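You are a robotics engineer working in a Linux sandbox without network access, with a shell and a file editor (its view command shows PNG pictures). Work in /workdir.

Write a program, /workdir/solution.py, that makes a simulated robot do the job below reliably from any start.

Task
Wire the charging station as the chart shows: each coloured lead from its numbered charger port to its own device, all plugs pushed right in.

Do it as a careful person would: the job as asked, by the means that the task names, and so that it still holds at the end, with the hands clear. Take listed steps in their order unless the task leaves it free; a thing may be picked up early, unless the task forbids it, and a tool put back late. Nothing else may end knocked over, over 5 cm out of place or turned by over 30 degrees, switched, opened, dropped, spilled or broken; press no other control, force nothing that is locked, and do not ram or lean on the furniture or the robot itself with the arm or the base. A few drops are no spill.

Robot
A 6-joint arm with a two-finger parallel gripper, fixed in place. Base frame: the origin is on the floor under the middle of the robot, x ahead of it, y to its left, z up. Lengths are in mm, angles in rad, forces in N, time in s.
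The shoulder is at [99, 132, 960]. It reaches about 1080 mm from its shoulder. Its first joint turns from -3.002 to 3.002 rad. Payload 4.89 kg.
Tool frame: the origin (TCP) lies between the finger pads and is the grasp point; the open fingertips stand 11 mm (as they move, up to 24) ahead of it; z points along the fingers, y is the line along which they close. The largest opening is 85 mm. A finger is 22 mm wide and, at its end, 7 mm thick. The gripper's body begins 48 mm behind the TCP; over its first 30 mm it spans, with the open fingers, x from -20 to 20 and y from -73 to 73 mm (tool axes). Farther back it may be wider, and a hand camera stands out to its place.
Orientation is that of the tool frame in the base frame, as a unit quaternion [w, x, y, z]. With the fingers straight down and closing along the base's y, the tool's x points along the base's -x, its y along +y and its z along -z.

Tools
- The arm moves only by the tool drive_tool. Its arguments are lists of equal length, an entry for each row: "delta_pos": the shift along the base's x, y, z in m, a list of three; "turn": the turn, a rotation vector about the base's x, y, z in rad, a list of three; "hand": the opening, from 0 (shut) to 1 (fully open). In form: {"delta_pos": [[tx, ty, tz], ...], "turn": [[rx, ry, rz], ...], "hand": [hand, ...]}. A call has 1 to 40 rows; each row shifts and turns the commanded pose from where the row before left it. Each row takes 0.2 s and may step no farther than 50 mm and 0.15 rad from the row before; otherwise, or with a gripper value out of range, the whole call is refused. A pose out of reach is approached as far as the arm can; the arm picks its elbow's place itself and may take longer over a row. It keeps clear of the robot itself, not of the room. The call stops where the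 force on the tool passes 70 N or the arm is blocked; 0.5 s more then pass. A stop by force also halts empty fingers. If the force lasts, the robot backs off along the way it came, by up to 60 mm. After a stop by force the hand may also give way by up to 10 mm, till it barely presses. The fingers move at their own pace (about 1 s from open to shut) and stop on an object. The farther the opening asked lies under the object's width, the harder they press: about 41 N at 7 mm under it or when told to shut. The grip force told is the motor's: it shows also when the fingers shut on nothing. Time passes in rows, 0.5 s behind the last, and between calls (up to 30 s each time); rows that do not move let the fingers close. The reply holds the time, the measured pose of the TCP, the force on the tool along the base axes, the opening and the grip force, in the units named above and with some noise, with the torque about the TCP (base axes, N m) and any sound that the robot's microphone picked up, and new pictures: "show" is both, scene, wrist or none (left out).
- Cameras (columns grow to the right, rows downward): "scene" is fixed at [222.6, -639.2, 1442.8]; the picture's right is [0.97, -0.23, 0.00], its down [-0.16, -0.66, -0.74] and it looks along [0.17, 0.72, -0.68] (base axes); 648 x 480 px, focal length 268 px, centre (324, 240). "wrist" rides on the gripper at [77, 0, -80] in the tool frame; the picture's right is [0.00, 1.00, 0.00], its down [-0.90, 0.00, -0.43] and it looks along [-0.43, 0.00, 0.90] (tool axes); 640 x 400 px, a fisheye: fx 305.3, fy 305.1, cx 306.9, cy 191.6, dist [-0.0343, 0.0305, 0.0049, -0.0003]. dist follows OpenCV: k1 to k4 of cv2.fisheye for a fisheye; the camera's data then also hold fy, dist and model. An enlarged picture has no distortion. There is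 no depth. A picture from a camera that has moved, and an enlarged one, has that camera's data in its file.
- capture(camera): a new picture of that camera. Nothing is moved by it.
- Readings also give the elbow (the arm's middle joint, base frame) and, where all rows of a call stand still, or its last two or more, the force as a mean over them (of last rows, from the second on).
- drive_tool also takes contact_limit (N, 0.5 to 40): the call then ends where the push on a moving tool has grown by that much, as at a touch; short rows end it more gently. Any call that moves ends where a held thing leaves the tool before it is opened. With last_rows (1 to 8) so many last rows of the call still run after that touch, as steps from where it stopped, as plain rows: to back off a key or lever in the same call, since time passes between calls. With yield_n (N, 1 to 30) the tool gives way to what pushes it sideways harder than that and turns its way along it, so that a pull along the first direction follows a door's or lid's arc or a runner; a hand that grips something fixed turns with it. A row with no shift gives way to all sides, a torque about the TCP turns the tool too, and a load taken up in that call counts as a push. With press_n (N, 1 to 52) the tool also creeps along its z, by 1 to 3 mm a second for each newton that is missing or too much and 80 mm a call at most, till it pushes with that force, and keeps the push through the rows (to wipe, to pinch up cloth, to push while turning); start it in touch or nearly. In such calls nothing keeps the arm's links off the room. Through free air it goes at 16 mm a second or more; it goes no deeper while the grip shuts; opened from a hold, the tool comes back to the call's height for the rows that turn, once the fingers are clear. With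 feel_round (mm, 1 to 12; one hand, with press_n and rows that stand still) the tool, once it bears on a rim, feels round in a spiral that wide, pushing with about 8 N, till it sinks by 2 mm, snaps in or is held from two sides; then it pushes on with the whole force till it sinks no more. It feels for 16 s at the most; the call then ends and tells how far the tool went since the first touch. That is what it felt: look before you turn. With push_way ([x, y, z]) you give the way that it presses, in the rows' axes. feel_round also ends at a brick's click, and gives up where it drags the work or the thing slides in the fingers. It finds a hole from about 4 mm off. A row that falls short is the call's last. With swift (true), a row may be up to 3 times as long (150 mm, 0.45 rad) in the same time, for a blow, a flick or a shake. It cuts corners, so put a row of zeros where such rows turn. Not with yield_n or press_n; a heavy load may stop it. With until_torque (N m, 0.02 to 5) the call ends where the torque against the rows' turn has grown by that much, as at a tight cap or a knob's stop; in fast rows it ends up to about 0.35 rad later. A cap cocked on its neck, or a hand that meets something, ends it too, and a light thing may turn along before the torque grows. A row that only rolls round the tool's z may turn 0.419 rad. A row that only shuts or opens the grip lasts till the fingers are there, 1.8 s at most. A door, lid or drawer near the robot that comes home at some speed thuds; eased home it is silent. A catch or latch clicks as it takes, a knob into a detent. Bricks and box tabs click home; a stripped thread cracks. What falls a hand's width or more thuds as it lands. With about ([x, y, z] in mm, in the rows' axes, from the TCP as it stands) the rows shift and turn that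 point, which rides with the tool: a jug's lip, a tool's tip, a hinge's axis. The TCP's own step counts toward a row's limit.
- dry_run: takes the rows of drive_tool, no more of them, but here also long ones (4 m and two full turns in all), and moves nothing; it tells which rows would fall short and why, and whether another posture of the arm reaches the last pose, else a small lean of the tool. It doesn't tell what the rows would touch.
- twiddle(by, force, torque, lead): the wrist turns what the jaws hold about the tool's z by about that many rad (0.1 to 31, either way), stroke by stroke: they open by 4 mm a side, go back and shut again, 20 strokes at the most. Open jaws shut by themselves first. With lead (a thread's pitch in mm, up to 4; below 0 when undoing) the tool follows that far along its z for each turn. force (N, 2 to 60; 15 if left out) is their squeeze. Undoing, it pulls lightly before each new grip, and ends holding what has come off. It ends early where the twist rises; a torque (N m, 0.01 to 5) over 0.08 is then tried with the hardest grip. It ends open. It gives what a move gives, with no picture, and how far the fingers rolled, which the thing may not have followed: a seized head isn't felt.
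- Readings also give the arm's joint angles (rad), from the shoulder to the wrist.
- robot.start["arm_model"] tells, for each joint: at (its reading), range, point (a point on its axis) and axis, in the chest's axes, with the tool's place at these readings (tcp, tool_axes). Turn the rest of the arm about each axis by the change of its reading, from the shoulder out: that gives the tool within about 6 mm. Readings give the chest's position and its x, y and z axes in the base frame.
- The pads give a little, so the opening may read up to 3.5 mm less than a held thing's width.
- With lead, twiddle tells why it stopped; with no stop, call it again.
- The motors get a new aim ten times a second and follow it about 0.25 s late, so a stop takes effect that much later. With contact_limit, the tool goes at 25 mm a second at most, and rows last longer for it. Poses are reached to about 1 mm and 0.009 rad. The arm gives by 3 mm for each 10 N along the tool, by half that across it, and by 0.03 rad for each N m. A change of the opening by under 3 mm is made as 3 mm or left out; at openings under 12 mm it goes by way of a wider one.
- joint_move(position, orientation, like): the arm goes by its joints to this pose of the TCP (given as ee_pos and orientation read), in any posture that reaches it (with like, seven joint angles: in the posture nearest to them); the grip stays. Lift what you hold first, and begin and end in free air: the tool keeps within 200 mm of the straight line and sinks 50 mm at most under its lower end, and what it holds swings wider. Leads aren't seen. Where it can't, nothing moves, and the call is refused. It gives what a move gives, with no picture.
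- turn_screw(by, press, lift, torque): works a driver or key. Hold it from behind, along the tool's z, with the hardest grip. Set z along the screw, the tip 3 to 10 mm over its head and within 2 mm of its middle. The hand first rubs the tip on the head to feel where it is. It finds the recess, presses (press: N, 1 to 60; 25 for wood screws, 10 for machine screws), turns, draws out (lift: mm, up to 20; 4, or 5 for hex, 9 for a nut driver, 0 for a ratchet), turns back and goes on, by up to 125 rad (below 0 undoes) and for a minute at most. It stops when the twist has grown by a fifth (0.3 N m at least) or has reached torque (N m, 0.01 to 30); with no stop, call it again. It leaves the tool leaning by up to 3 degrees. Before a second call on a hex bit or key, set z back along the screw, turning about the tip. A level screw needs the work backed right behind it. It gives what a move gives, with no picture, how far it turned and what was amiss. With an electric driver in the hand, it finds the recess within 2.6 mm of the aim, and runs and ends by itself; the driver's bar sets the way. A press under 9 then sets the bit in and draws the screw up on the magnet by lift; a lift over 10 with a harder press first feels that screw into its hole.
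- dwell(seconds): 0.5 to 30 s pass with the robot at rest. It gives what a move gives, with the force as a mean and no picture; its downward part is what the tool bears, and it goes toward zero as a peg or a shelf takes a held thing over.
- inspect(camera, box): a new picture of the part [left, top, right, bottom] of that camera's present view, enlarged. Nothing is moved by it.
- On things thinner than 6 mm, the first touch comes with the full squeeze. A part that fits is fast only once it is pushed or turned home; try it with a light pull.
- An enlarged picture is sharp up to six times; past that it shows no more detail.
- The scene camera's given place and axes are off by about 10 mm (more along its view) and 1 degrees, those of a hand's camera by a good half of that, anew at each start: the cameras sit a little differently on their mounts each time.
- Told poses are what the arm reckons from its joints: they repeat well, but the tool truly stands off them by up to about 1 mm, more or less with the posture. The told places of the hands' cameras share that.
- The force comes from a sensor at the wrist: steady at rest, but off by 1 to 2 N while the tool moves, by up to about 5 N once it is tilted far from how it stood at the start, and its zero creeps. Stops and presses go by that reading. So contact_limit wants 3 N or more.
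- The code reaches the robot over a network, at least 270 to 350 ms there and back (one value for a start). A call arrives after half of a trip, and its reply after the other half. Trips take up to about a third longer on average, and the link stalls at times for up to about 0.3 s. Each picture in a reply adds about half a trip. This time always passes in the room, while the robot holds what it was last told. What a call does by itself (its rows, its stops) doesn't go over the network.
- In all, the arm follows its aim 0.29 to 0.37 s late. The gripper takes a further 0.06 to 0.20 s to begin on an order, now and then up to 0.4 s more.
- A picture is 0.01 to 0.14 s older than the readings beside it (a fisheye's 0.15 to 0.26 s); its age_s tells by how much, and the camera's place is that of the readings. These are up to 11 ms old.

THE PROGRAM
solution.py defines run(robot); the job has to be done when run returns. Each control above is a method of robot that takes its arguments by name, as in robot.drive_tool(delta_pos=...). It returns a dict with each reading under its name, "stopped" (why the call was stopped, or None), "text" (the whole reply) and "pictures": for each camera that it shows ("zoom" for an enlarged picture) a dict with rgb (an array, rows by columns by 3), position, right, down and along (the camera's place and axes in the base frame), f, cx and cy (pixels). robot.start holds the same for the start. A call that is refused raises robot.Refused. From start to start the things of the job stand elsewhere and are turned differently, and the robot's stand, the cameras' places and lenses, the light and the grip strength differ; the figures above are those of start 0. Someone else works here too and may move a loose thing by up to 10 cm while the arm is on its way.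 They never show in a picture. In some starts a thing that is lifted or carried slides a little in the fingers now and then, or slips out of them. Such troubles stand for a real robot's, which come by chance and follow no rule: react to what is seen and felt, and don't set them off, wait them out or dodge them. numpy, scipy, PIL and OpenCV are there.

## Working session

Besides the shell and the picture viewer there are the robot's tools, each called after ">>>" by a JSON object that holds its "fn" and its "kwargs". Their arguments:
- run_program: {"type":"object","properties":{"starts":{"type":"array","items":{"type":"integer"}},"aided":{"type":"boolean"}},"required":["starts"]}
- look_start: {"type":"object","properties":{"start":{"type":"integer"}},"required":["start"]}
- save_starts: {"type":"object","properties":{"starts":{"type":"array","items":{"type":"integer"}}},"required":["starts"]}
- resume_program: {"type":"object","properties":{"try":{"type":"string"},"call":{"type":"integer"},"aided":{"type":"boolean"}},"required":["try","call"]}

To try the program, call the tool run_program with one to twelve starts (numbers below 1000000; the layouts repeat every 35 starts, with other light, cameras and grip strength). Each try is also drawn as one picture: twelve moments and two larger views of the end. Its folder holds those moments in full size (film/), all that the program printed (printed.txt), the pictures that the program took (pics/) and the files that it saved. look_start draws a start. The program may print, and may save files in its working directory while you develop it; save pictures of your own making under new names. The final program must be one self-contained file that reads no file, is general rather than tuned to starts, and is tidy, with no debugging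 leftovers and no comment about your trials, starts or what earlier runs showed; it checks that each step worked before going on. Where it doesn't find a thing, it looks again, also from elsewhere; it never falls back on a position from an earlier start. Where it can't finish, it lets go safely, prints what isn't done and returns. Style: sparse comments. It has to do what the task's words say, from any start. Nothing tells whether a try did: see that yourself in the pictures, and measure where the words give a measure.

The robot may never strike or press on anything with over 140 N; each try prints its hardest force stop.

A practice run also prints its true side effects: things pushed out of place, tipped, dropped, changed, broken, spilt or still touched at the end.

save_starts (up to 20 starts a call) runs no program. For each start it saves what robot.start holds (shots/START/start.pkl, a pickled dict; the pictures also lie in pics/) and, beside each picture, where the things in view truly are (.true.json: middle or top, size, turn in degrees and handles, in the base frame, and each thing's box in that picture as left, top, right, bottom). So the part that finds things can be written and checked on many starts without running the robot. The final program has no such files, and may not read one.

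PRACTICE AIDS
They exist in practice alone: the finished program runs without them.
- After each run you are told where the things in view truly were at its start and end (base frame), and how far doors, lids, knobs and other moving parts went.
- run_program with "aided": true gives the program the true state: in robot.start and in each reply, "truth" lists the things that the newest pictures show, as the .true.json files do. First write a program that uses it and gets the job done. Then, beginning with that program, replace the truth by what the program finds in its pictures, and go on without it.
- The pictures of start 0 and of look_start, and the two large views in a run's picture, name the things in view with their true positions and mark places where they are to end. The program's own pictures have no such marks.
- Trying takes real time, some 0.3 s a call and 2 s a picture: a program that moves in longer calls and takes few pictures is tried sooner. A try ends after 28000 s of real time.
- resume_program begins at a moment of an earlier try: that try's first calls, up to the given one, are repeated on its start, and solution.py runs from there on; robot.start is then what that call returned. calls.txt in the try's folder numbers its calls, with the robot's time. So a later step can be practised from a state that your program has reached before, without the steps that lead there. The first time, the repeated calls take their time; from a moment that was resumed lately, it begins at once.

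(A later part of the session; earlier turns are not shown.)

```bash
cd /workdir && ls && wc -l src/*.py && cat build.py && cat src/a_head.py src/a_zdev.py src/b_view.py
```

```text
base.py
build.py
dev.py
ev.py
exp1.py
exp2.py
mk.py
mont.py
ov.py
pics
pv.py
runs
shots
solution.py
src
start0
t1.py
t10.py
t11.py
t12.py
t13.py
t14.py
t2.py
t3.py
t4.py
t5.py
t6.py
t7.py
t8.py
t9.py
v
   67 src/a_head.py
   14 src/a_zdev.py
   60 src/b_view.py
  125 src/c_station.py
  276 src/d_plugs.py
   81 src/d_qorder.py
  122 src/e_arm.py
  104 src/f_survey.py
  183 src/g_grasp.py
  380 src/g_job.py
 1412 total
import sys,mk
s=mk.source()
if len(sys.argv)>1 and sys.argv[1]=='final':
    s=''.join(l for l in s.splitlines(True) if '#DEV' not in l)
elif len(sys.argv)>1: s+='\n'+open(sys.argv[1]).read()
open('solution.py','w').write(s); compile(s,'solution.py','exec')
"""Wires the charging station: every lead from its charger port to its device."""
import functools
from dataclasses import dataclass

import cv2
import numpy as np
from scipy.optimize import least_squares
from scipy.spatial.transform import Rotation

UP = np.array([0.0, 0.0, 1.0])
TABLE_GUESS = 740.0
TABLE_TINT = np.array([1.15, 1.0, 0.78])
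PORT_HEIGHT = 28.0
BOX_HEIGHT = 44.0

# Sockets: kind, and rough place along the row of faces, leftward from the charger's middle.
SOCKETS = {
    "port 1": ("wide", 60), "port 2": ("wide", 20), "port 3": ("wide", -20), "port 4": ("wide", -60),
    "face brush": ("narrow", 175), "mirror": ("round", 310),
    "wax warmer": ("round", -175), "toothbrush": ("narrow", -310),
}
CHARGER = ["port 1", "port 2", "port 3", "port 4"]
CHART = {
    "blue": ("port 1", "face brush"), "red": ("port 2", "mirror"),
    "green": ("port 3", "wax warmer"), "yellow": ("port 4", "toothbrush"),
}


class Failure(Exception):
    pass


def rot(vector):
    return Rotation.from_rotvec(vector).as_matrix()


def rotvec(matrix):
    return Rotation.from_matrix(matrix).as_rotvec()


def heading(yaw):
    return np.array([np.cos(yaw), np.sin(yaw), 0.0])


def wrap(angle):
    return (angle + np.pi) % (2 * np.pi) - np.pi


def level_axes(yaw, pitch=0.0, roll=0.0):
    """Columns: ahead, left, up. A positive pitch raises the nose."""
    return rot([0, 0, yaw]) @ rot([0, -pitch, 0]) @ rot([roll, 0, 0])


def hand_axes(yaw, pitch=0.0, roll=0.0):
    """Fingers down, with the camera behind them and looking along yaw."""
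    return rot([0, 0, yaw]) @ rot([roll, 0, 0]) @ rot([0, -pitch, 0]) @ np.diag([-1.0, 1.0, -1.0])


def corners(centre, axes, half):
    signs = np.array([[x, y, z] for x in (-1, 1) for y in (-1, 1) for z in (-1, 1)])
    return centre + (signs * half) @ axes.T


def unit(vector):
    return vector / np.linalg.norm(vector)


import pickle #DEV
S = np.array([[1, -1, 0], [1, 1, 0], [0, 0, 2 ** .5]]) / 2 ** .5 #DEV
LOG = [] #DEV
KEPT = [] #DEV
def log(*a): #DEV
    LOG.append(' '.join(str(x) for x in a)) #DEV
def keep(p): #DEV
    KEPT.append({k: v for k, v in p.items() if k != 'rgb'}); log('PIC', len(KEPT) - 1) #DEV
NOTES = [] #DEV
def note(**k): #DEV
    NOTES.append(dict(k, pic=len(KEPT) - 1)) #DEV
def dump(): #DEV
    open('log.txt', 'w').write('\n'.join(LOG) + '\n'); pickle.dump(dict(kept=KEPT, notes=NOTES), open('notes.pkl', 'wb')) #DEV
np.set_printoptions(suppress=True, linewidth=200) #DEV
# ---------------------------------------------------------------- pictures

class Camera:
    """A picture's camera; fix is the shift and turn by which it sits off its told place."""

    def __init__(self, picture, fix):
        self.picture = picture
        told = np.column_stack([picture["right"], picture["down"], picture["along"]])
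        told = Rotation.from_matrix(told).as_matrix()
        self.place = np.asarray(picture["position"], float) + told @ fix[:3]
        self.axes = told @ rot(fix[3:])

    def project(self, points):
        pic = self.picture
        local = (np.asarray(points, float) - self.place) @ self.axes
        if pic.get("dist") is not None:
            radius = np.hypot(local[..., 0], local[..., 1]) + 1e-9
            angle = np.minimum(np.arctan2(radius, local[..., 2]), 1.6)
            scale = angle * (1 + sum(k * angle ** (2 * i + 2) for i, k in enumerate(pic["dist"]))) / radius
        else:
            scale = 1 / np.maximum(local[..., 2], 1e-3)
        return np.stack([pic["f"] * local[..., 0] * scale + pic["cx"],
                         pic.get("fy", pic["f"]) * local[..., 1] * scale + pic["cy"]], -1)

    def sample(self, image, points, outside=0.0):
        pixels = np.clip(self.project(points), -1e4, 1e4).astype(np.float32)
        return cv2.remap(image, pixels[..., 0], pixels[..., 1], cv2.INTER_LINEAR,
                         borderMode=cv2.BORDER_CONSTANT, borderValue=(outside,) * 3)

    def scale(self, point):
        """Pixels to the mm at this point."""
        return self.picture["f"] / ((point - self.place) @ self.axes[:, 2])

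    def margin(self, points):
        """How many pixels inside the picture's border these points lie."""
        pixels = self.project(points)
        size = np.array(self.picture["rgb"].shape[1::-1]) - 1
        return np.minimum(pixels, size - pixels).min(-1)


def grid(centre, right, down, half_cols, half_rows):
    cols, rows = np.meshgrid(np.arange(-half_cols, half_cols + 1), np.arange(-half_rows, half_rows + 1))
    return centre + cols[..., None] * right + rows[..., None] * down


def balanced(rgb, gains, blur=0.8):
    return cv2.GaussianBlur(rgb.astype(np.float32), (0, 0), blur) * gains.astype(np.float32)


def ramp(value, low, high):
    return np.clip((value - low) / (high - low), 0, 1).astype(np.float32)


def table_gains(rgb):
    """Channel gains that give the table, which fills most of the picture's middle, its known tint."""
    rows, cols = rgb.shape[:2]
    colour = np.median(rgb[:rows // 2, cols // 4:3 * cols // 4].reshape(-1, 3), axis=0)
    return 130 * TABLE_TINT / np.maximum(colour, 1)
```

```bash
cd /workdir && cat src/g_job.py
```

```text
# ---------------------------------------------------------------- the job

VIEWPOINTS = ((-190, 0, 330), (-250, 150, 340), (-250, -150, 340), (-130, 0, 300), (-340, 0, 400))


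class Job:
    def __init__(self, robot):
        self.arm = Arm(robot)
        self.survey = Survey(self.arm)
        self.station = self.planner = self.layout = None
        self.held = self.first_grip = None
        self.seated = set()
        self.tries = dict.fromkeys(SOCKETS, 0)
        self.gap_limit = dict.fromkeys(SOCKETS, -0.1)
        self.random = np.random.default_rng(0)

    # Looking

    def sight(self, points):
        return Sight(self.arm.zoom(points), self.survey.gains)

    def rise(self, height):
        arm = self.arm
        if self.station.local(arm.place)[2] < height - 2:
            arm.move([*arm.place[:2], self.station.origin[2] + height])

    def overview(self, viewpoint):
        arm, station = self.arm, self.station
        self.rise(90)
        arm.move(station.at(*viewpoint), hand_axes(station.yaw, -0.05), opening=85, rest=1)
        ahead, left, _ = viewpoint
        sights = [self.sight(corners(station.at(ahead + 40, left + side, 0), station.axes, [160, 230, 0]))
                  for side in (-200, 200)]
        self.layout = Layout(sights, station.at(-225, 0, 0), station.yaw, 225, 600)
        note(kind='over', fix=arm.fix, origin=station.origin, yaw=station.yaw, gains=self.survey.gains, offsets=station.offsets) #DEV

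    def feel_table(self):
        """Touches the table at a bare spot to learn its height."""
        arm, station, layout = self.arm, self.station, self.layout
        room = cv2.distanceTransform((layout.masks.max(-1) < 0.5).astype(np.uint8), cv2.DIST_L2, 5)
        ahead, left, _ = np.moveaxis(station.local(layout.points), -1, 0)
        axes = hand_axes(station.yaw)
        for _ in range(4):
            score = np.minimum(room, 45) - 0.04 * np.hypot(ahead + 120, left + 40)
            score[(ahead > -50) | (ahead < -280) | (np.abs(left) > 330)] = -99
            spot = layout.points[np.unravel_index(score.argmax(), score.shape)].copy()
            room[np.linalg.norm(layout.points - spot, axis=-1) < 60] = 0
            spot[2] = station.origin[2] + FINGERTIP
            if not self.planner.possible(spot, axes):
                continue
            arm.move(spot + UP * 70, axes, opening=24)
            if arm.move(spot + UP * 10, step=10, contact_limit=6):
                touched = not arm.move(spot - UP * 7, step=1.0, contact_limit=4)
                height = arm.place[2] - FINGERTIP
                if touched and abs(height - station.origin[2]) < 3.5:
                    self.survey.set_table(height)
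                    return
            self.rise(90)

    def home(self, name):
        """The plug that belongs in this socket, pushed right in."""
        colour = next(colour for colour, pair in CHART.items() if name in pair)
        kind, axes = SOCKETS[name][0], self.station.axes
        return Plug(colour, kind, self.station.socket(name) - axes[:, 0] * BODY[kind][0] / 2, axes)

    def anchor(self, plug):
        others = self.seated.intersection(CHART[plug.colour]) - {plug.socket}
        return self.home(others.pop()).tail if others else None

    def loose_plugs(self):
        """The plugs that the last overview shows on the table, by their sockets."""
        loose = {}
        eye = self.layout.sights[0].camera.place
        for colour, pair in CHART.items():
            found = self.layout.plugs(colour)
            for name in self.seated.intersection(pair):
                ray = self.home(name).centre - eye
                seeming = eye + ray * (self.layout.table + 6 - eye[2]) / ray[2]
                found = [fits for fits in found if np.linalg.norm(best_fit(fits)[0].centre - seeming) > 18]
            options = []
            for names in (pair, pair[::-1]):
                chosen = {name: fits[SOCKETS[name][0]] for name, fits in zip(names, found)}
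                options.append((sum(quality - 0.3 * (name in self.seated) for name, (_, quality) in chosen.items()),
                                {name: plug for name, (plug, _) in chosen.items()}))
            loose.update(max(options, key=lambda option: option[0])[1])
        return loose

    def look_at(self, centre, yaw, half, opening=30.0):
        arm = self.arm
        bearing = np.arctan2(centre[1], centre[0])
        for pitch in (0, 0.15, 0.3, 0.45, 0.6, 0.75):
            for turn in (yaw, yaw + np.pi, self.station.yaw, bearing):
                axes = hand_axes(turn, pitch)
                place = arm.viewing_place(centre, axes, 175, 0.04)
                if self.planner.possible(place, axes, opening):
                    self.rise(85)
                    arm.move(place, axes, opening=opening, rest=1)
                    return self.sight(corners(centre, level_axes(yaw), half))
        return None

    def examine(self, rough):
        """The plug as a near view shows it, with that view."""
        for _ in range(2):
            sight = self.look_at(rough.centre, rough.yaw, [50, 45, 0])
            if sight is None:
                break
            near = Layout([sight], np.r_[rough.centre[:2], self.station.origin[2]], rough.yaw, 60, 60)
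            fits = [best_fit(fits) for fits in near.plugs(rough.colour, (0.0, np.pi / 2))]
            plugs = [plug for plug, quality in fits if quality > 0.5]
            if not plugs:
                break
            plug = min(plugs, key=lambda plug: np.linalg.norm(plug.centre - rough.centre))
            if np.linalg.norm(plug.centre - rough.centre) < 12:
                return plug, sight
            rough = plug
        return None, None

    # Holding

    def to_tool(self, plug):
        return plug.moved((plug.centre - self.arm.place) @ self.arm.axes, self.arm.axes.T @ plug.axes)

    def to_world(self, held):
        return held.moved(self.arm.place + self.arm.axes @ held.centre, self.arm.axes @ held.axes)

    def holding(self):
        return self.held is not None and self.arm.width > 8

    def grip_sight(self):
        arm = self.arm
        sight = self.sight(corners(arm.place + arm.axes @ [-8, 0, FINGERTIP - 4], arm.axes, [44, 18, 0]))
        plug = self.to_world(self.held) #DEV
        note(kind='held', colour=plug.colour, pk=plug.kind, centre=plug.centre, axes=plug.axes, place=self.arm.place, tool=self.arm.axes, truth=[t for t in self.arm.robot.capture(camera='wrist').get('truth', []) if t['name'] == f'{plug.colour} {plug.kind} plug'] if 'truth' in self.arm.robot.start else None) #DEV
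        return sight

    def sag(self, held, sight):
        """How far the plug seems to sit aside, higher and more nose-down than held says, and the fit's quality."""
        plug = self.to_world(held)
        seen, quality = fit_plug(plug, sight, [0, 2, 3, 0, 0.2, 0])
        return np.r_[((seen.centre - plug.centre) @ plug.axes)[1:], rotvec(plug.axes.T @ seen.axes)[1]], quality

    def take(self, plug, grasp):
        arm = self.arm
        arm.move([*grasp.place[:2], max(arm.place[2], grasp.place[2] + 45)], grasp.axes, opening=grasp.opening)
        arm.move(grasp.place + UP * 30, grasp.axes)
        arm.move(grasp.place + UP * 14, grasp.axes, step=8, contact_limit=6)
        arm.move(grasp.place, grasp.axes, step=3, contact_limit=5)
        if arm.place[2] > grasp.place[2] + 4.5 or not arm.move(opening=0, rest=2):
            return False
        if grasp.purpose == "drag":
            return 0.5 < arm.width < 6
        if abs(arm.width - plug.section[0]) > 1.2:
            return False
        self.held = self.planner.between_pads(plug, arm.place, arm.axes)
        if grasp.purpose == "shift":
            return True
        sight = self.grip_sight()
        seen, quality = fit_plug(self.to_world(self.held), sight, [3, 2, 0, 0, 0, 0])
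        log('taken', ((seen.centre - self.to_world(self.held).centre) @ seen.axes).round(2), round(quality, 2)) #DEV
        if quality > 0.5:
            self.held = self.to_tool(seen)
            self.planner.pad_middle += 0.6 * (self.held.centre[1] - self.planner.pad_middle)
        self.first_grip = self.held, self.sag(self.held, sight)[0]
        return True

    def check_grip(self, sight):
        """Follows a slide in the fingers; false if the plug is lost or badly askew."""
        first, then = self.first_grip
        now, quality = self.sag(first, sight)
        aside, rise, tipping = now - then
        log('grip', round(aside, 1), round(rise, 1), round(-np.degrees(tipping), 1), round(quality, 2)) #DEV
        if abs(rise) < 0.7 and abs(tipping) < 0.04:
            rise = tipping = 0.0
        self.held = first.moved(first.centre + first.axes @ [0, aside, rise], first.axes @ rot([0, tipping, 0]))
        return quality > 0.5 and abs(tipping) < 0.35

    def carry(self, place, axes=None, **options):
        """Moves the held plug, once more if that was stopped; false if it is lost."""
        for _ in range(2):
            if not self.holding() or self.arm.move(place, axes, **options):
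                break
        return self.holding()

    def let_go(self, opening):
        arm = self.arm
        self.held = None
        arm.move(opening=opening, rest=2)
        arm.move(arm.place - arm.axes[:, 2] * 30, step=12)

    def lay_down(self, source):
        """Lays the held plug, which the last overview shows as source, on a bare spot."""
        arm, layout = self.arm, self.layout
        room = layout.room(source, layout.trace(source)[:14])
        pose = self.planner.laying_pose(self.held, self.to_world(self.held), room, layout, self.anchor(source))
        place, axes = pose or (np.r_[arm.place[:2], self.station.origin[2] + FINGERTIP + 2], arm.axes)
        self.rise(75)
        if self.carry([*place[:2], arm.place[2]], axes, step=25) and self.carry(place + UP * 18, axes, step=20):
            arm.move(place, axes, step=4, contact_limit=5)
        self.let_go(arm.width + 8)

    # Plugging in

    def gap(self):
        plug = self.to_world(self.held)
        return (self.home(plug.socket).centre - plug.centre) @ self.station.axes[:, 0]

    def push(self):
        arm = self.arm
        arm.move(arm.aim[0] + self.station.axes[:, 0] * (self.gap() + 14), step=2, contact_limit=25)

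    def feel(self):
        arm, way = self.arm, self.station.axes[:, 0]
        arm.move(arm.aim[0] + way * (self.gap() - TIP[self.held.kind] - 1), step=2, contact_limit=5)
        arm.move(rest=3, press_n=24, feel_round=6, push_way=way.tolist())
        if self.gap() < TIP[self.held.kind] - 1.5:
            self.push()

    def plug_in(self):
        arm, station, planner = self.arm, self.station, self.planner
        kind, socket = self.held.kind, station.socket(self.held.socket)
        way, left, _ = station.axes.T
        roll = planner.insertion_roll(self.held) or 0.0
        place, axes = planner.insertion_pose(self.held, TIP[kind] + 25, roll)
        if not (self.carry([*place[:2], max(place[2] + 35, arm.place[2])], axes, step=30)
                and self.carry(place + UP * 12, axes, step=20)):
            return False
        for enter, pitch, enough in ((self.push, 0, 1.5), (self.feel, 0, 2.8), (self.feel, 0.07, 2.8), (self.feel, -0.07, 2.8)):
            arm.settle(*planner.insertion_pose(self.held, TIP[kind] + 9, roll))
            sight = self.grip_sight()
            if not self.holding() or not self.check_grip(sight):
                return False
            score, mark = socket_marks(sight.camera, kind, socket, station.yaw, (4, 4))[0]
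            aside = left * ((mark - socket) @ left) * (score > 0.6)
            log('mark', round(float(score), 2), ((mark - socket) @ station.axes).round(2)) #DEV
            place, axes = planner.insertion_pose(self.held, TIP[kind] + 4, roll, pitch)
            if not arm.reaches(place + way * (TIP[kind] + 4), axes):
                continue
            arm.settle(place + aside, axes)
            if self.holding():
                enter()
            log('PUSH', self.held.socket, enter.__name__, pitch, 'gap', round(self.gap(), 1), ((arm.place - place - aside) @ station.axes).round(1), self.gap() < enough) #DEV
            if not self.holding() or self.gap() < enough:
                return self.holding()
            arm.move(arm.place - way * (TIP[kind] + 9 - self.gap()), step=4, rest=1)
        return False

    def push_again(self, plug):
        """Takes a plug that sticks in its socket and pushes it on; false if it could not."""
        arm, planner = self.arm, self.planner
        opening = plug.size[1] + 10
        for roll in planner.rolls(plug):
            for pitch in PITCHES[:-1]:
                axes = hand_axes(self.station.yaw, pitch, roll)
                place = plug.centre - plug.axes[:, 0] * 4 - axes @ [0, planner.pad_middle, FINGERTIP - 4]
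                if not arm.reaches(place + plug.axes[:, 0] * 15, axes):
                    continue
                arm.move(place - axes[:, 2] * 35, axes, opening=opening)
                gripped = arm.move(place, axes, step=4, contact_limit=5) and arm.move(opening=0, rest=2)
                self.held = planner.between_pads(plug, arm.place, arm.axes)
                pushed = gripped and self.holding()
                if pushed:
                    self.push()
                self.let_go(opening)
                return pushed
        return False

    def check_socket(self, name):
        """Looks whether the plug is right in, and pushes it on if it is not; true if it was."""
        home, way = self.home(name), self.station.axes[:, 0]
        pushed = False
        for attempt in range(3):
            sight = self.look_at(home.centre - way * 8, self.station.yaw, [36, 24, 0], opening=40)
            plug, quality = fit_plug(home, sight, [5, 1, 0, 0, 0, 0.03]) if sight else (home, 0.0)
            gap = (home.centre - plug.centre) @ way
            log('CHECK', name, 'gap', round(gap, 2), ((plug.centre - home.centre) @ self.station.axes).round(2), round(quality, 2)) #DEV
            note(kind='check', name=name) #DEV
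            if quality < 0.6 or not -2.5 < gap < TIP[home.kind]:
                break
            if pushed and gap < 0.7:
                self.gap_limit[name] = max(self.gap_limit[name], gap + 0.35)
            if gap < self.gap_limit[name]:
                self.seated.add(name)
                return attempt == 0
            pushed = attempt < 2 and self.push_again(plug)
        self.seated.discard(name)
        return False

    # The whole

    def choose_grasp(self, plug, sight):
        """The best grasp; the more often this plug was tried, the more the choice varies."""
        tries = self.tries[plug.socket]
        grasps = [*self.planner.body_grasps(plug, sight, wary=tries % 3 == 2),
                  *self.planner.cable_grasps(plug, self.layout, self.anchor(plug))]
        whims = {purpose: self.random.uniform(0, 4 * max(tries - 2, 0)) for purpose in ("insert", "shift", "drag")}
        return min(grasps, default=None,
                   key=lambda grasp: grasp.cost + whims[grasp.purpose] + self.random.uniform(0, 0.3 * tries))

    def handle(self, rough):
        """Plugs this plug in, or brings it to where that can be done; false if nothing was touched."""
        arm = self.arm
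        plug, sight = self.examine(rough)
        if plug is None or (plug.socket in self.seated and self.check_socket(plug.socket)):
            return False
        grasp = self.choose_grasp(plug, sight)
        self.tries[plug.socket] += 1
        if grasp is None:
            return False
        log('GRASP', plug.socket, round(grasp.cost, 1), grasp.purpose, ((grasp.place - plug.centre) @ plug.axes).round(1), grasp.opening, grasp.draw) #DEV
        taken = self.take(plug, grasp)
        if not taken: log('NOT TAKEN', arm.width) #DEV
        if taken and grasp.draw is not None:
            arm.move(arm.place + UP * 2)
            arm.move(arm.place + grasp.draw, step=8, contact_limit=6)
        if not taken or not self.carry(arm.place + UP * 55 - heading(plug.yaw) * 12, step=20):
            self.let_go(grasp.opening)
            return True
        bare = grasp.draw is None or not self.grip_sight().overlaid(self.to_world(self.held))
        if grasp.purpose == "insert" and bare and self.plug_in():
            self.let_go(plug.size[1] + 8)
            self.check_socket(plug.socket)
        elif self.holding():
            self.lay_down(plug)
        else:
            log('LOST') #DEV
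            self.let_go(grasp.opening)
        return True

    def handle_next(self):
        loose = self.loose_plugs()
        log('LOOSE', list(loose), sorted(self.seated)) #DEV
        homes = {name: self.home(name) for name in SOCKETS}
        while loose:
            handicap = {name: 0.25 * max(self.tries[name] - 1, 0) - 0.0003 * self.station.local(plug.centre)[0]
                        for name, plug in loose.items()}
            if self.handle(loose.pop(next_socket(self.layout, loose, homes, handicap))):
                return True
        return False

    def run(self):
        self.survey.run()
        self.station = self.survey.station
        self.planner = Planner(self.arm, self.station)
        self.overview(VIEWPOINTS[0])
        self.feel_table()
        searches = 0
        for _ in range(45):
            if len(self.seated) == len(SOCKETS) and all([self.check_socket(name) for name in SOCKETS]):
                return
            if len(self.seated) == len(SOCKETS):
                continue
            self.overview(VIEWPOINTS[searches % len(VIEWPOINTS)])
            if self.handle_next():
                searches = 0
                continue
            searches += 1
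            for name in SOCKETS.keys() - self.seated:
                self.check_socket(name)

    def withdraw(self):
        arm = self.arm
        if self.holding():
            arm.move([*arm.place[:2], self.station.origin[2] + FINGERTIP + 2], step=6, contact_limit=5)
            self.let_go(arm.width + 8)
        if self.station is not None:
            self.rise(90)
            arm.move(self.station.at(*VIEWPOINTS[0]), hand_axes(self.station.yaw), opening=85)


def run(robot):
    job = Job(robot)
    try:
        job.run()
    except (Failure, robot.Refused) as trouble:
        print("Stopped:", trouble)
    finally: #DEV
        dump() #DEV
    job.withdraw()
    missing = [name for name in SOCKETS if name not in job.seated]
    print("Not plugged in: " + ", ".join(missing) if missing else "All leads are plugged in.")
```

```bash
cd /workdir && cat src/g_grasp.py src/e_arm.py
```

```text
# ---------------------------------------------------------------- ways to hold a plug

FINGERTIP = 23.4
PITCHES = np.radians([0, 5, 10, 14, 18, 22, -10])
LEANS = [(pitch, 0.0) for pitch in PITCHES] + [
    (pitch, roll) for pitch in np.radians([0, 12, 20]) for roll in np.radians([9, -9])]
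FINGER_GAPS = ((5, 5), (3, 3), (1.3, 6), (6, 1.3), (1.6, 1.6))


def hand_points(opening):
    """Corners of the hand and its camera in the tool frame."""
    half = opening / 2
    outline = ((11, half + 7, FINGERTIP), (11, half + 22, -7), (14, half + 34, -32), (20, 68, -52), (45, 50, -80))
    points = [[sx * x, sy * y, z] for x, y, z in outline for sx in (-1, 1) for sy in (-1, 1)]
    return np.concatenate([points, corners([80, 0, -85], np.eye(3), [25, 30, 28])])


@dataclass
class Grasp:
    cost: float
    place: np.ndarray
    axes: np.ndarray
    opening: float
    purpose: str  # "insert", "shift" (to a better spot) or "drag" (by the cable)
    draw: np.ndarray = None  # the first move, out from under other cables


class Planner:
    """Tool poses for taking, laying down and inserting plugs. A held plug is given in the tool frame."""

    def __init__(self, arm, station):
        self.arm, self.station = arm, station
        self.pad_middle = 0.0

    def possible(self, place, axes, opening=30.0):
        return self.arm.reaches(place, axes) and self.station.clears(place + hand_points(opening) @ axes.T)

    def finger_pose(self, point, yaw, pitch, roll, lift, opening):
        """The pose with the fingers astride point and their lowest corner lift above the table."""
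        axes = hand_axes(yaw, pitch, roll)
        height = self.station.origin[2] + lift + 11 * abs(np.sin(pitch)) + (opening / 2 + 7) * abs(np.sin(roll))
        return point + axes @ [0, -self.pad_middle, (height - point[2]) / axes[2, 2] - FINGERTIP], axes

    def between_pads(self, plug, place, axes):
        """The plug as it is held once the pads have squared it up."""
        centre, nose = (plug.centre - place) @ axes, unit(plug.axes[:, 0] @ axes * [1, 0, 1])
        centre[1] = self.pad_middle
        side = np.array([0, -np.sign(nose[0]), 0])
        frame = np.column_stack([nose, side, np.cross(nose, side)])
        return plug.moved(centre, frame if plug.upright else frame @ rot([np.pi / 2, 0, 0]))

    def insertion_pose(self, held, gap, roll, pitch=0.0):
        """The pose at which the held plug's body stands gap in front of its socket."""
        station = self.station
        tip = station.socket(held.socket) + station.axes[:, 0] * (TIP[held.kind] - gap)
        wanted = level_axes(station.yaw, pitch, roll)
        axes = wanted @ held.axes.T
        return tip - wanted[:, 0] * (TIP[held.kind] + held.size[0] / 2) - axes @ held.centre, axes

    @staticmethod
    def rolls(plug):
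        """Only a round plug goes in when rolled about its axis."""
        return np.radians(sorted(range(-45, 46, 5), key=abs) if plug.kind == "round" else [0])

    def insertion_roll(self, held):
        """The least roll at which the arm reaches the socket, or None."""
        return next((roll for roll in self.rolls(held)
                     if self.arm.reaches(*self.insertion_pose(held, -8, roll))), None)

    def body_poses(self, plug, point, lift, opening, flips=(0, np.pi)):
        """Possible poses astride point: (cost, place, axes, whether the plug can go in from that grip)."""
        for flip in flips:
            for pitch, roll in LEANS:
                place, axes = self.finger_pose(point, plug.yaw + flip, pitch, roll,
                                               max(lift - 3 * abs(np.sin(pitch)), 1), opening)
                if not self.possible(place, axes, opening):
                    continue
                final = None
                if plug.upright and not flip and -9.5 < (point - plug.centre) @ plug.axes[:, 0] < 0.5:
                    final = self.insertion_roll(self.between_pads(plug, place, axes))
                cost = 4 * abs(pitch) + 14 * abs(roll) + flip / 3 + (7 if final is None else 3 * abs(final))
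                yield cost, place, axes, final is not None
                if final == 0:
                    return

    def body_grasps(self, plug, sight, wary):
        """A cable on the table may pass under a raised fingertip; when wary, cables count as off the table."""
        cables = sight.cables_near(plug)
        level = level_axes(plug.yaw)
        foot = np.r_[plug.centre[:2], self.station.origin[2]]
        width, height = plug.section
        nose = 14 + TIP[plug.kind]
        covered = sight.overlaid(plug)
        log('near', plug.colour, plug.kind, 'covered', covered, 'upright', plug.upright) #DEV

        def area(along, across, heights):
            return sight.area(cables, foot, level, along, across, heights)

        for offset in (-3, -6, 0, -9, -12, -15, -18, 4, 8, 12, 16, 19):
            along = (offset - 12.5, offset + 12.5)
            heights = [2, 8, 14] if wary or covered else [2, 6]
            options = []
            for gaps in FINGER_GAPS:
                pinched = under = 0
                for side, gap in zip((1, -1), gaps):
                    edges = side * (width / 2 + np.array([-1.5, gap - 1.2, gap + 8]))
                    pinched += area(along, edges[:2], heights) * (gap > 2 or covered)
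                    under += area(along, edges[1:], heights)
                cost = 0.15 * (10 - sum(gaps)) + (pinched > 3) * (12 + pinched / 5)
                options.append((cost + (under > 3) * (9 + under / 15 if wary or covered else 2.5), gaps, under > 3))
            cost, gaps, shallow = min(options)
            draw = None
            if covered:
                front, rear = (area(part, (-width / 2, width / 2), [height]) for part in ((offset, nose), (-26, offset)))
                draw = level[:, 0] * (-45 if front >= rear else 30) + UP * 8
            point = plug.centre + level @ [offset, (gaps[0] - gaps[1]) / 2, 0]
            for extra, place, axes, insert in self.body_poses(plug, point, 5.0 if shallow else 1.5, width + sum(gaps)):
                if draw is None or self.possible(place + draw, axes):
                    yield Grasp(cost + extra + 0.1 * abs(offset + 3), place, axes, width + sum(gaps),
                                "insert" if insert else "shift", draw)

    def cable_grasps(self, plug, layout, anchor):
        """Ways to drag the plug to a bare spot by its cable; anchor is where the other end is fast, or None."""
        path = layout.trace(plug)[:32]
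        room = layout.room(plug, path)

        def free(*points):
            return layout.read(room, np.array([points])).min()

        for index in range(3, len(path) - 2, 2):
            back = unit(path[index + 2] - path[index - 2])
            poses = [(8 * abs(pitch), self.finger_pose(path[index], np.arctan2(back[1], back[0]) + flip, pitch, 0, 0.3, 16))
                     for pitch in PITCHES for flip in (np.pi, 0)]
            cost, (place, axes) = next((pose for pose in poses if self.possible(*pose[1], 16)), (0, (None, None)))
            if place is None:
                continue
            drags = []
            for length in (45, 80, 120):
                for turn in np.radians(np.arange(-90, 91, 30)):
                    draw = length * rot([0, 0, turn]) @ back
                    trail = plug.centre
                    for share in np.linspace(0.1, 1, 10):
                        hand = path[index] + share * draw
                        trail = hand + unit(trail - hand) * np.linalg.norm(plug.centre - path[index])
                    taut = anchor is not None and np.linalg.norm(hand - anchor) > CABLE_LENGTH - 60 - 5 * index
                    if not taut and self.possible(place + draw, axes, 16) and self.station.local(hand)[0] > -330:
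                        spare = free(trail, trail + 14 * unit(trail - hand), trail - 16 * unit(trail - hand))
                        drags.append((0.15 * max(28 - spare, 0) + length / 100 + abs(turn) / 3, tuple(draw)))
            if drags:
                extra, draw = min(drags)
                yield Grasp(9 + cost + extra + 0.1 * index + max(21 - free(path[index]), 0),
                            place, axes, 16, "drag", draw + UP * 6)

    def laying_pose(self, held, now, room, layout, anchor):
        """A pose that lays the held plug on a bare spot near where it is now; on its side, it is tipped over."""
        station = self.station
        points = layout.points[::6, ::6]
        ahead, left, _ = np.moveaxis(station.local(points), -1, 0)
        bearing = np.arctan2(now.centre[1], now.centre[0])
        options = []
        for yaw in (now.yaw, now.yaw + np.clip(wrap(bearing - now.yaw), -0.5, 0.5), station.yaw):
            free = np.min([layout.read(room, points + heading(yaw) * along) for along in (-20, -2, 16)], axis=0)
            cost = (np.linalg.norm(points - now.centre, axis=-1) + 12 * np.maximum(28 - free, 0)
                    + 50 * abs(wrap(yaw - now.yaw)))
            if anchor is not None:
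                cost += 20 * np.maximum(np.linalg.norm(points - anchor, axis=-1) - 380, 0)
            cost[(ahead > -60) | (ahead < -300) | (np.abs(left) > 420)] = np.inf
            options += [(cost.flat[i], points.reshape(-1, 3)[i], yaw) for i in np.argsort(cost, axis=None)[:600]]
        on_side = abs(held.axes[1, 1]) < 0.5
        solid = np.concatenate([hand_points(30)[4:], corners(held.centre, held.axes, held.size / 2)])
        for _, spot, yaw in sorted(options, key=lambda option: option[0]):
            lying = held.moved(np.r_[spot[:2], station.origin[2] + held.size[2] / 2], level_axes(yaw))
            for roll in np.radians([35, 145] if on_side else [0]):
                axes = level_axes(yaw, 0, roll) @ held.axes.T
                place = lying.centre - axes @ held.centre
                place[2] = station.origin[2] + (2.5 if on_side else 0.5) - (solid @ axes[2]).min()
                poses = self.body_poses(lying, lying.centre - 3 * lying.axes[:, 0], 1.5, 28, flips=[0])
                if self.possible(place, axes) and any(insert and cost < 4 for cost, _, _, insert in poses):
                    log('set down', (S @ spot).round(), round(np.degrees(yaw)), round(_)) #DEV
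                    return place, axes
        return None


# ---------------------------------------------------------------- the arm

def pose_of(reply):
    w, x, y, z = reply["orientation"]
    return np.array(reply["ee_pos"], float), Rotation.from_quat([x, y, z, w]).as_matrix()


class Arm:
    def __init__(self, robot):
        self.robot = robot
        self.reply = robot.start
        self.place, self.axes = pose_of(self.reply)
        self.aim = self.place, self.axes
        self.opening = self.reply["grip_width"]
        self.fix = np.zeros(6)
        self.lens = robot.start["pictures"]["wrist"]
        told = Camera(self.lens, self.fix)
        self.mount = (told.place - self.place) @ self.axes, self.axes.T @ told.axes

        model = robot.start["arm_model"]
        points, axes = np.array(model["point"]), np.array(model["axis"])
        self.hub = np.array(robot.start["chest position"]) + points[0]
        self.stretch = sum(np.linalg.norm(np.cross(points[b] - points[a], axes[1])) for a, b in ((1, 3), (3, 4)))
        self.sidestep = (points[5] - points[0]) @ axes[1]
        self.wrist_link = abs((points[6] - points[5]) @ axes[5])
        self.hand_length = (model["tcp"] - points[5]) @ np.array(model["tool_axes"])[2]
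        self.spin_way = np.sign(axes[-1] @ np.array(model["tool_axes"])[2])
        self.spin_limit = min(np.abs(model["range"][-1]))
        self.spin_zero = 0.0
        self.spin_zero = model["at"][-1] - self.posture(self.place, self.axes)[1]

    def posture(self, place, axes):
        """The reach to spare at this pose, and the last joint's angle."""
        wrist = place - self.hand_length * axes[:, 2] - self.hub
        swing = np.arctan2(wrist[1], wrist[0]) - np.arcsin(min(self.sidestep / np.hypot(*wrist[:2]), 1))
        side = heading(swing + np.pi / 2)
        link = self.wrist_link * unit(np.cross(axes[:, 2], side))
        spin = self.spin_zero - self.spin_way * np.arctan2(link @ axes[:, 1], link @ axes[:, 0])
        return self.stretch - np.linalg.norm(wrist - self.sidestep * side - link), wrap(spin)

    def reaches(self, place, axes):
        spare, spin = self.posture(place, axes)
        return spare > 12 and abs(spin) < self.spin_limit - 0.08

    def take(self, reply):
        self.reply = reply
        self.place, self.axes = pose_of(reply)

    @property
    def force(self):
        return np.array(self.reply.get("mean force", self.reply["ft_force"]), float)

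    @property
    def width(self):
        return self.reply["grip_width"]

    def move(self, place=None, axes=None, opening=None, step=45.0, rest=0, **options):
        """A straight move, turning the way that the last joint allows; false if it was stopped."""
        place = self.aim[0] if place is None else np.asarray(place, float)
        axes = self.aim[1] if axes is None else axes
        if opening is not None:
            self.opening = opening
        spin = self.posture(place, axes)[1] - self.posture(*self.aim)[1]
        if abs(spin) > 2.2:
            halfway = (place + self.aim[0]) / 2, axes @ rot([0, 0, -self.spin_way * spin / 2])
            return self.move(*halfway, step=step, **options) and self.move(place, axes, None, step, rest, **options)
        shift, turn = place - self.aim[0], rotvec(axes @ self.aim[1].T)
        rows = int(min(np.ceil(max(np.linalg.norm(shift) / step, np.linalg.norm(turn) / 0.13, 1)), 40 - rest))
        still = [[0.0, 0.0, 0.0]] * rest
        self.take(self.robot.drive_tool(
            delta_pos=[(shift / rows / 1000).tolist()] * rows + still,
            turn=[(turn / rows).tolist()] * rows + still,
            hand=[float(np.clip(self.opening / 85, 0, 1))] * (rows + rest), **options))
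        stopped = self.reply["stopped"]
        astray = np.linalg.norm(self.place - place) > 1.3 or np.linalg.norm(rotvec(self.axes @ axes.T)) > 0.012
        self.aim = (self.place, self.axes) if stopped or astray else (place, axes)
        log('move', np.round(S @ self.place, 1), np.round(S @ (self.place - place), 1), np.round(S @ rotvec(self.axes @ axes.T), 3), np.round(S @ self.force, 1), self.width, options, stopped or '', [l for l in self.reply['text'].split('\n')[1:] if 'sound' in l or 'felt' in l or 'click' in l]) #DEV
        return not stopped

    def settle(self, place, axes, **options):
        """Moves there and corrects what is left."""
        for _ in range(3):
            if not self.move(place, axes, rest=1, **options):
                return False
            if np.linalg.norm(self.place - place) < 0.8 and np.linalg.norm(rotvec(self.axes @ axes.T)) < 0.01:
                break
            self.aim = self.place, self.axes
        return np.linalg.norm(self.place - place) < 2.5

    def camera_pose(self, place, axes):
        seat = axes @ self.mount[1]
        return place + axes @ self.mount[0] + seat @ self.fix[:3], seat @ rot(self.fix[3:])

    def viewing_place(self, target, axes, distance, dip=0.0):
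        """The tool's place at which target lies dip below the middle of the picture."""
        offset, view = self.camera_pose(np.zeros(3), axes)
        return target - distance * view @ [0, np.sin(dip), np.cos(dip)] - offset

    def look(self):
        picture = self.robot.capture(camera="wrist")["pictures"]["wrist"]
        keep(picture) #DEV
        return Camera(picture, self.fix)

    def zoom(self, points, margin=6):
        """An enlarged picture that takes in these points."""
        seat = self.axes @ self.mount[1]
        lens = dict(self.lens, position=self.place + self.axes @ self.mount[0],
                    right=seat[:, 0], down=seat[:, 1], along=seat[:, 2])
        pixels = Camera(lens, self.fix).project(points).reshape(-1, 2)
        size = np.array(self.lens["rgb"].shape[1::-1])
        half = np.minimum(np.maximum(np.ptp(pixels, axis=0) / 2 + margin, 40), size / 2)
        middle = np.clip((pixels.min(0) + pixels.max(0)) / 2, half, size - half)
        box = [int(round(value)) for value in (*(middle - half), *(middle + half))]
        picture = self.robot.inspect(camera="wrist", box=box)["pictures"]["zoom"]
        keep(picture) #DEV
        told = Camera(picture, np.zeros(6))
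        log('drift', (told.place - told.axes @ self.mount[1].T @ self.mount[0] - self.place).round(1), rotvec(told.axes @ self.mount[1].T @ self.axes.T).round(4), 'spin', round(self.posture(self.place, self.axes)[1], 2), self.reply['joint angles'][-1]) #DEV
        self.axes = told.axes @ self.mount[1].T
        self.place = told.place - self.axes @ self.mount[0]
        return Camera(picture, self.fix)
```

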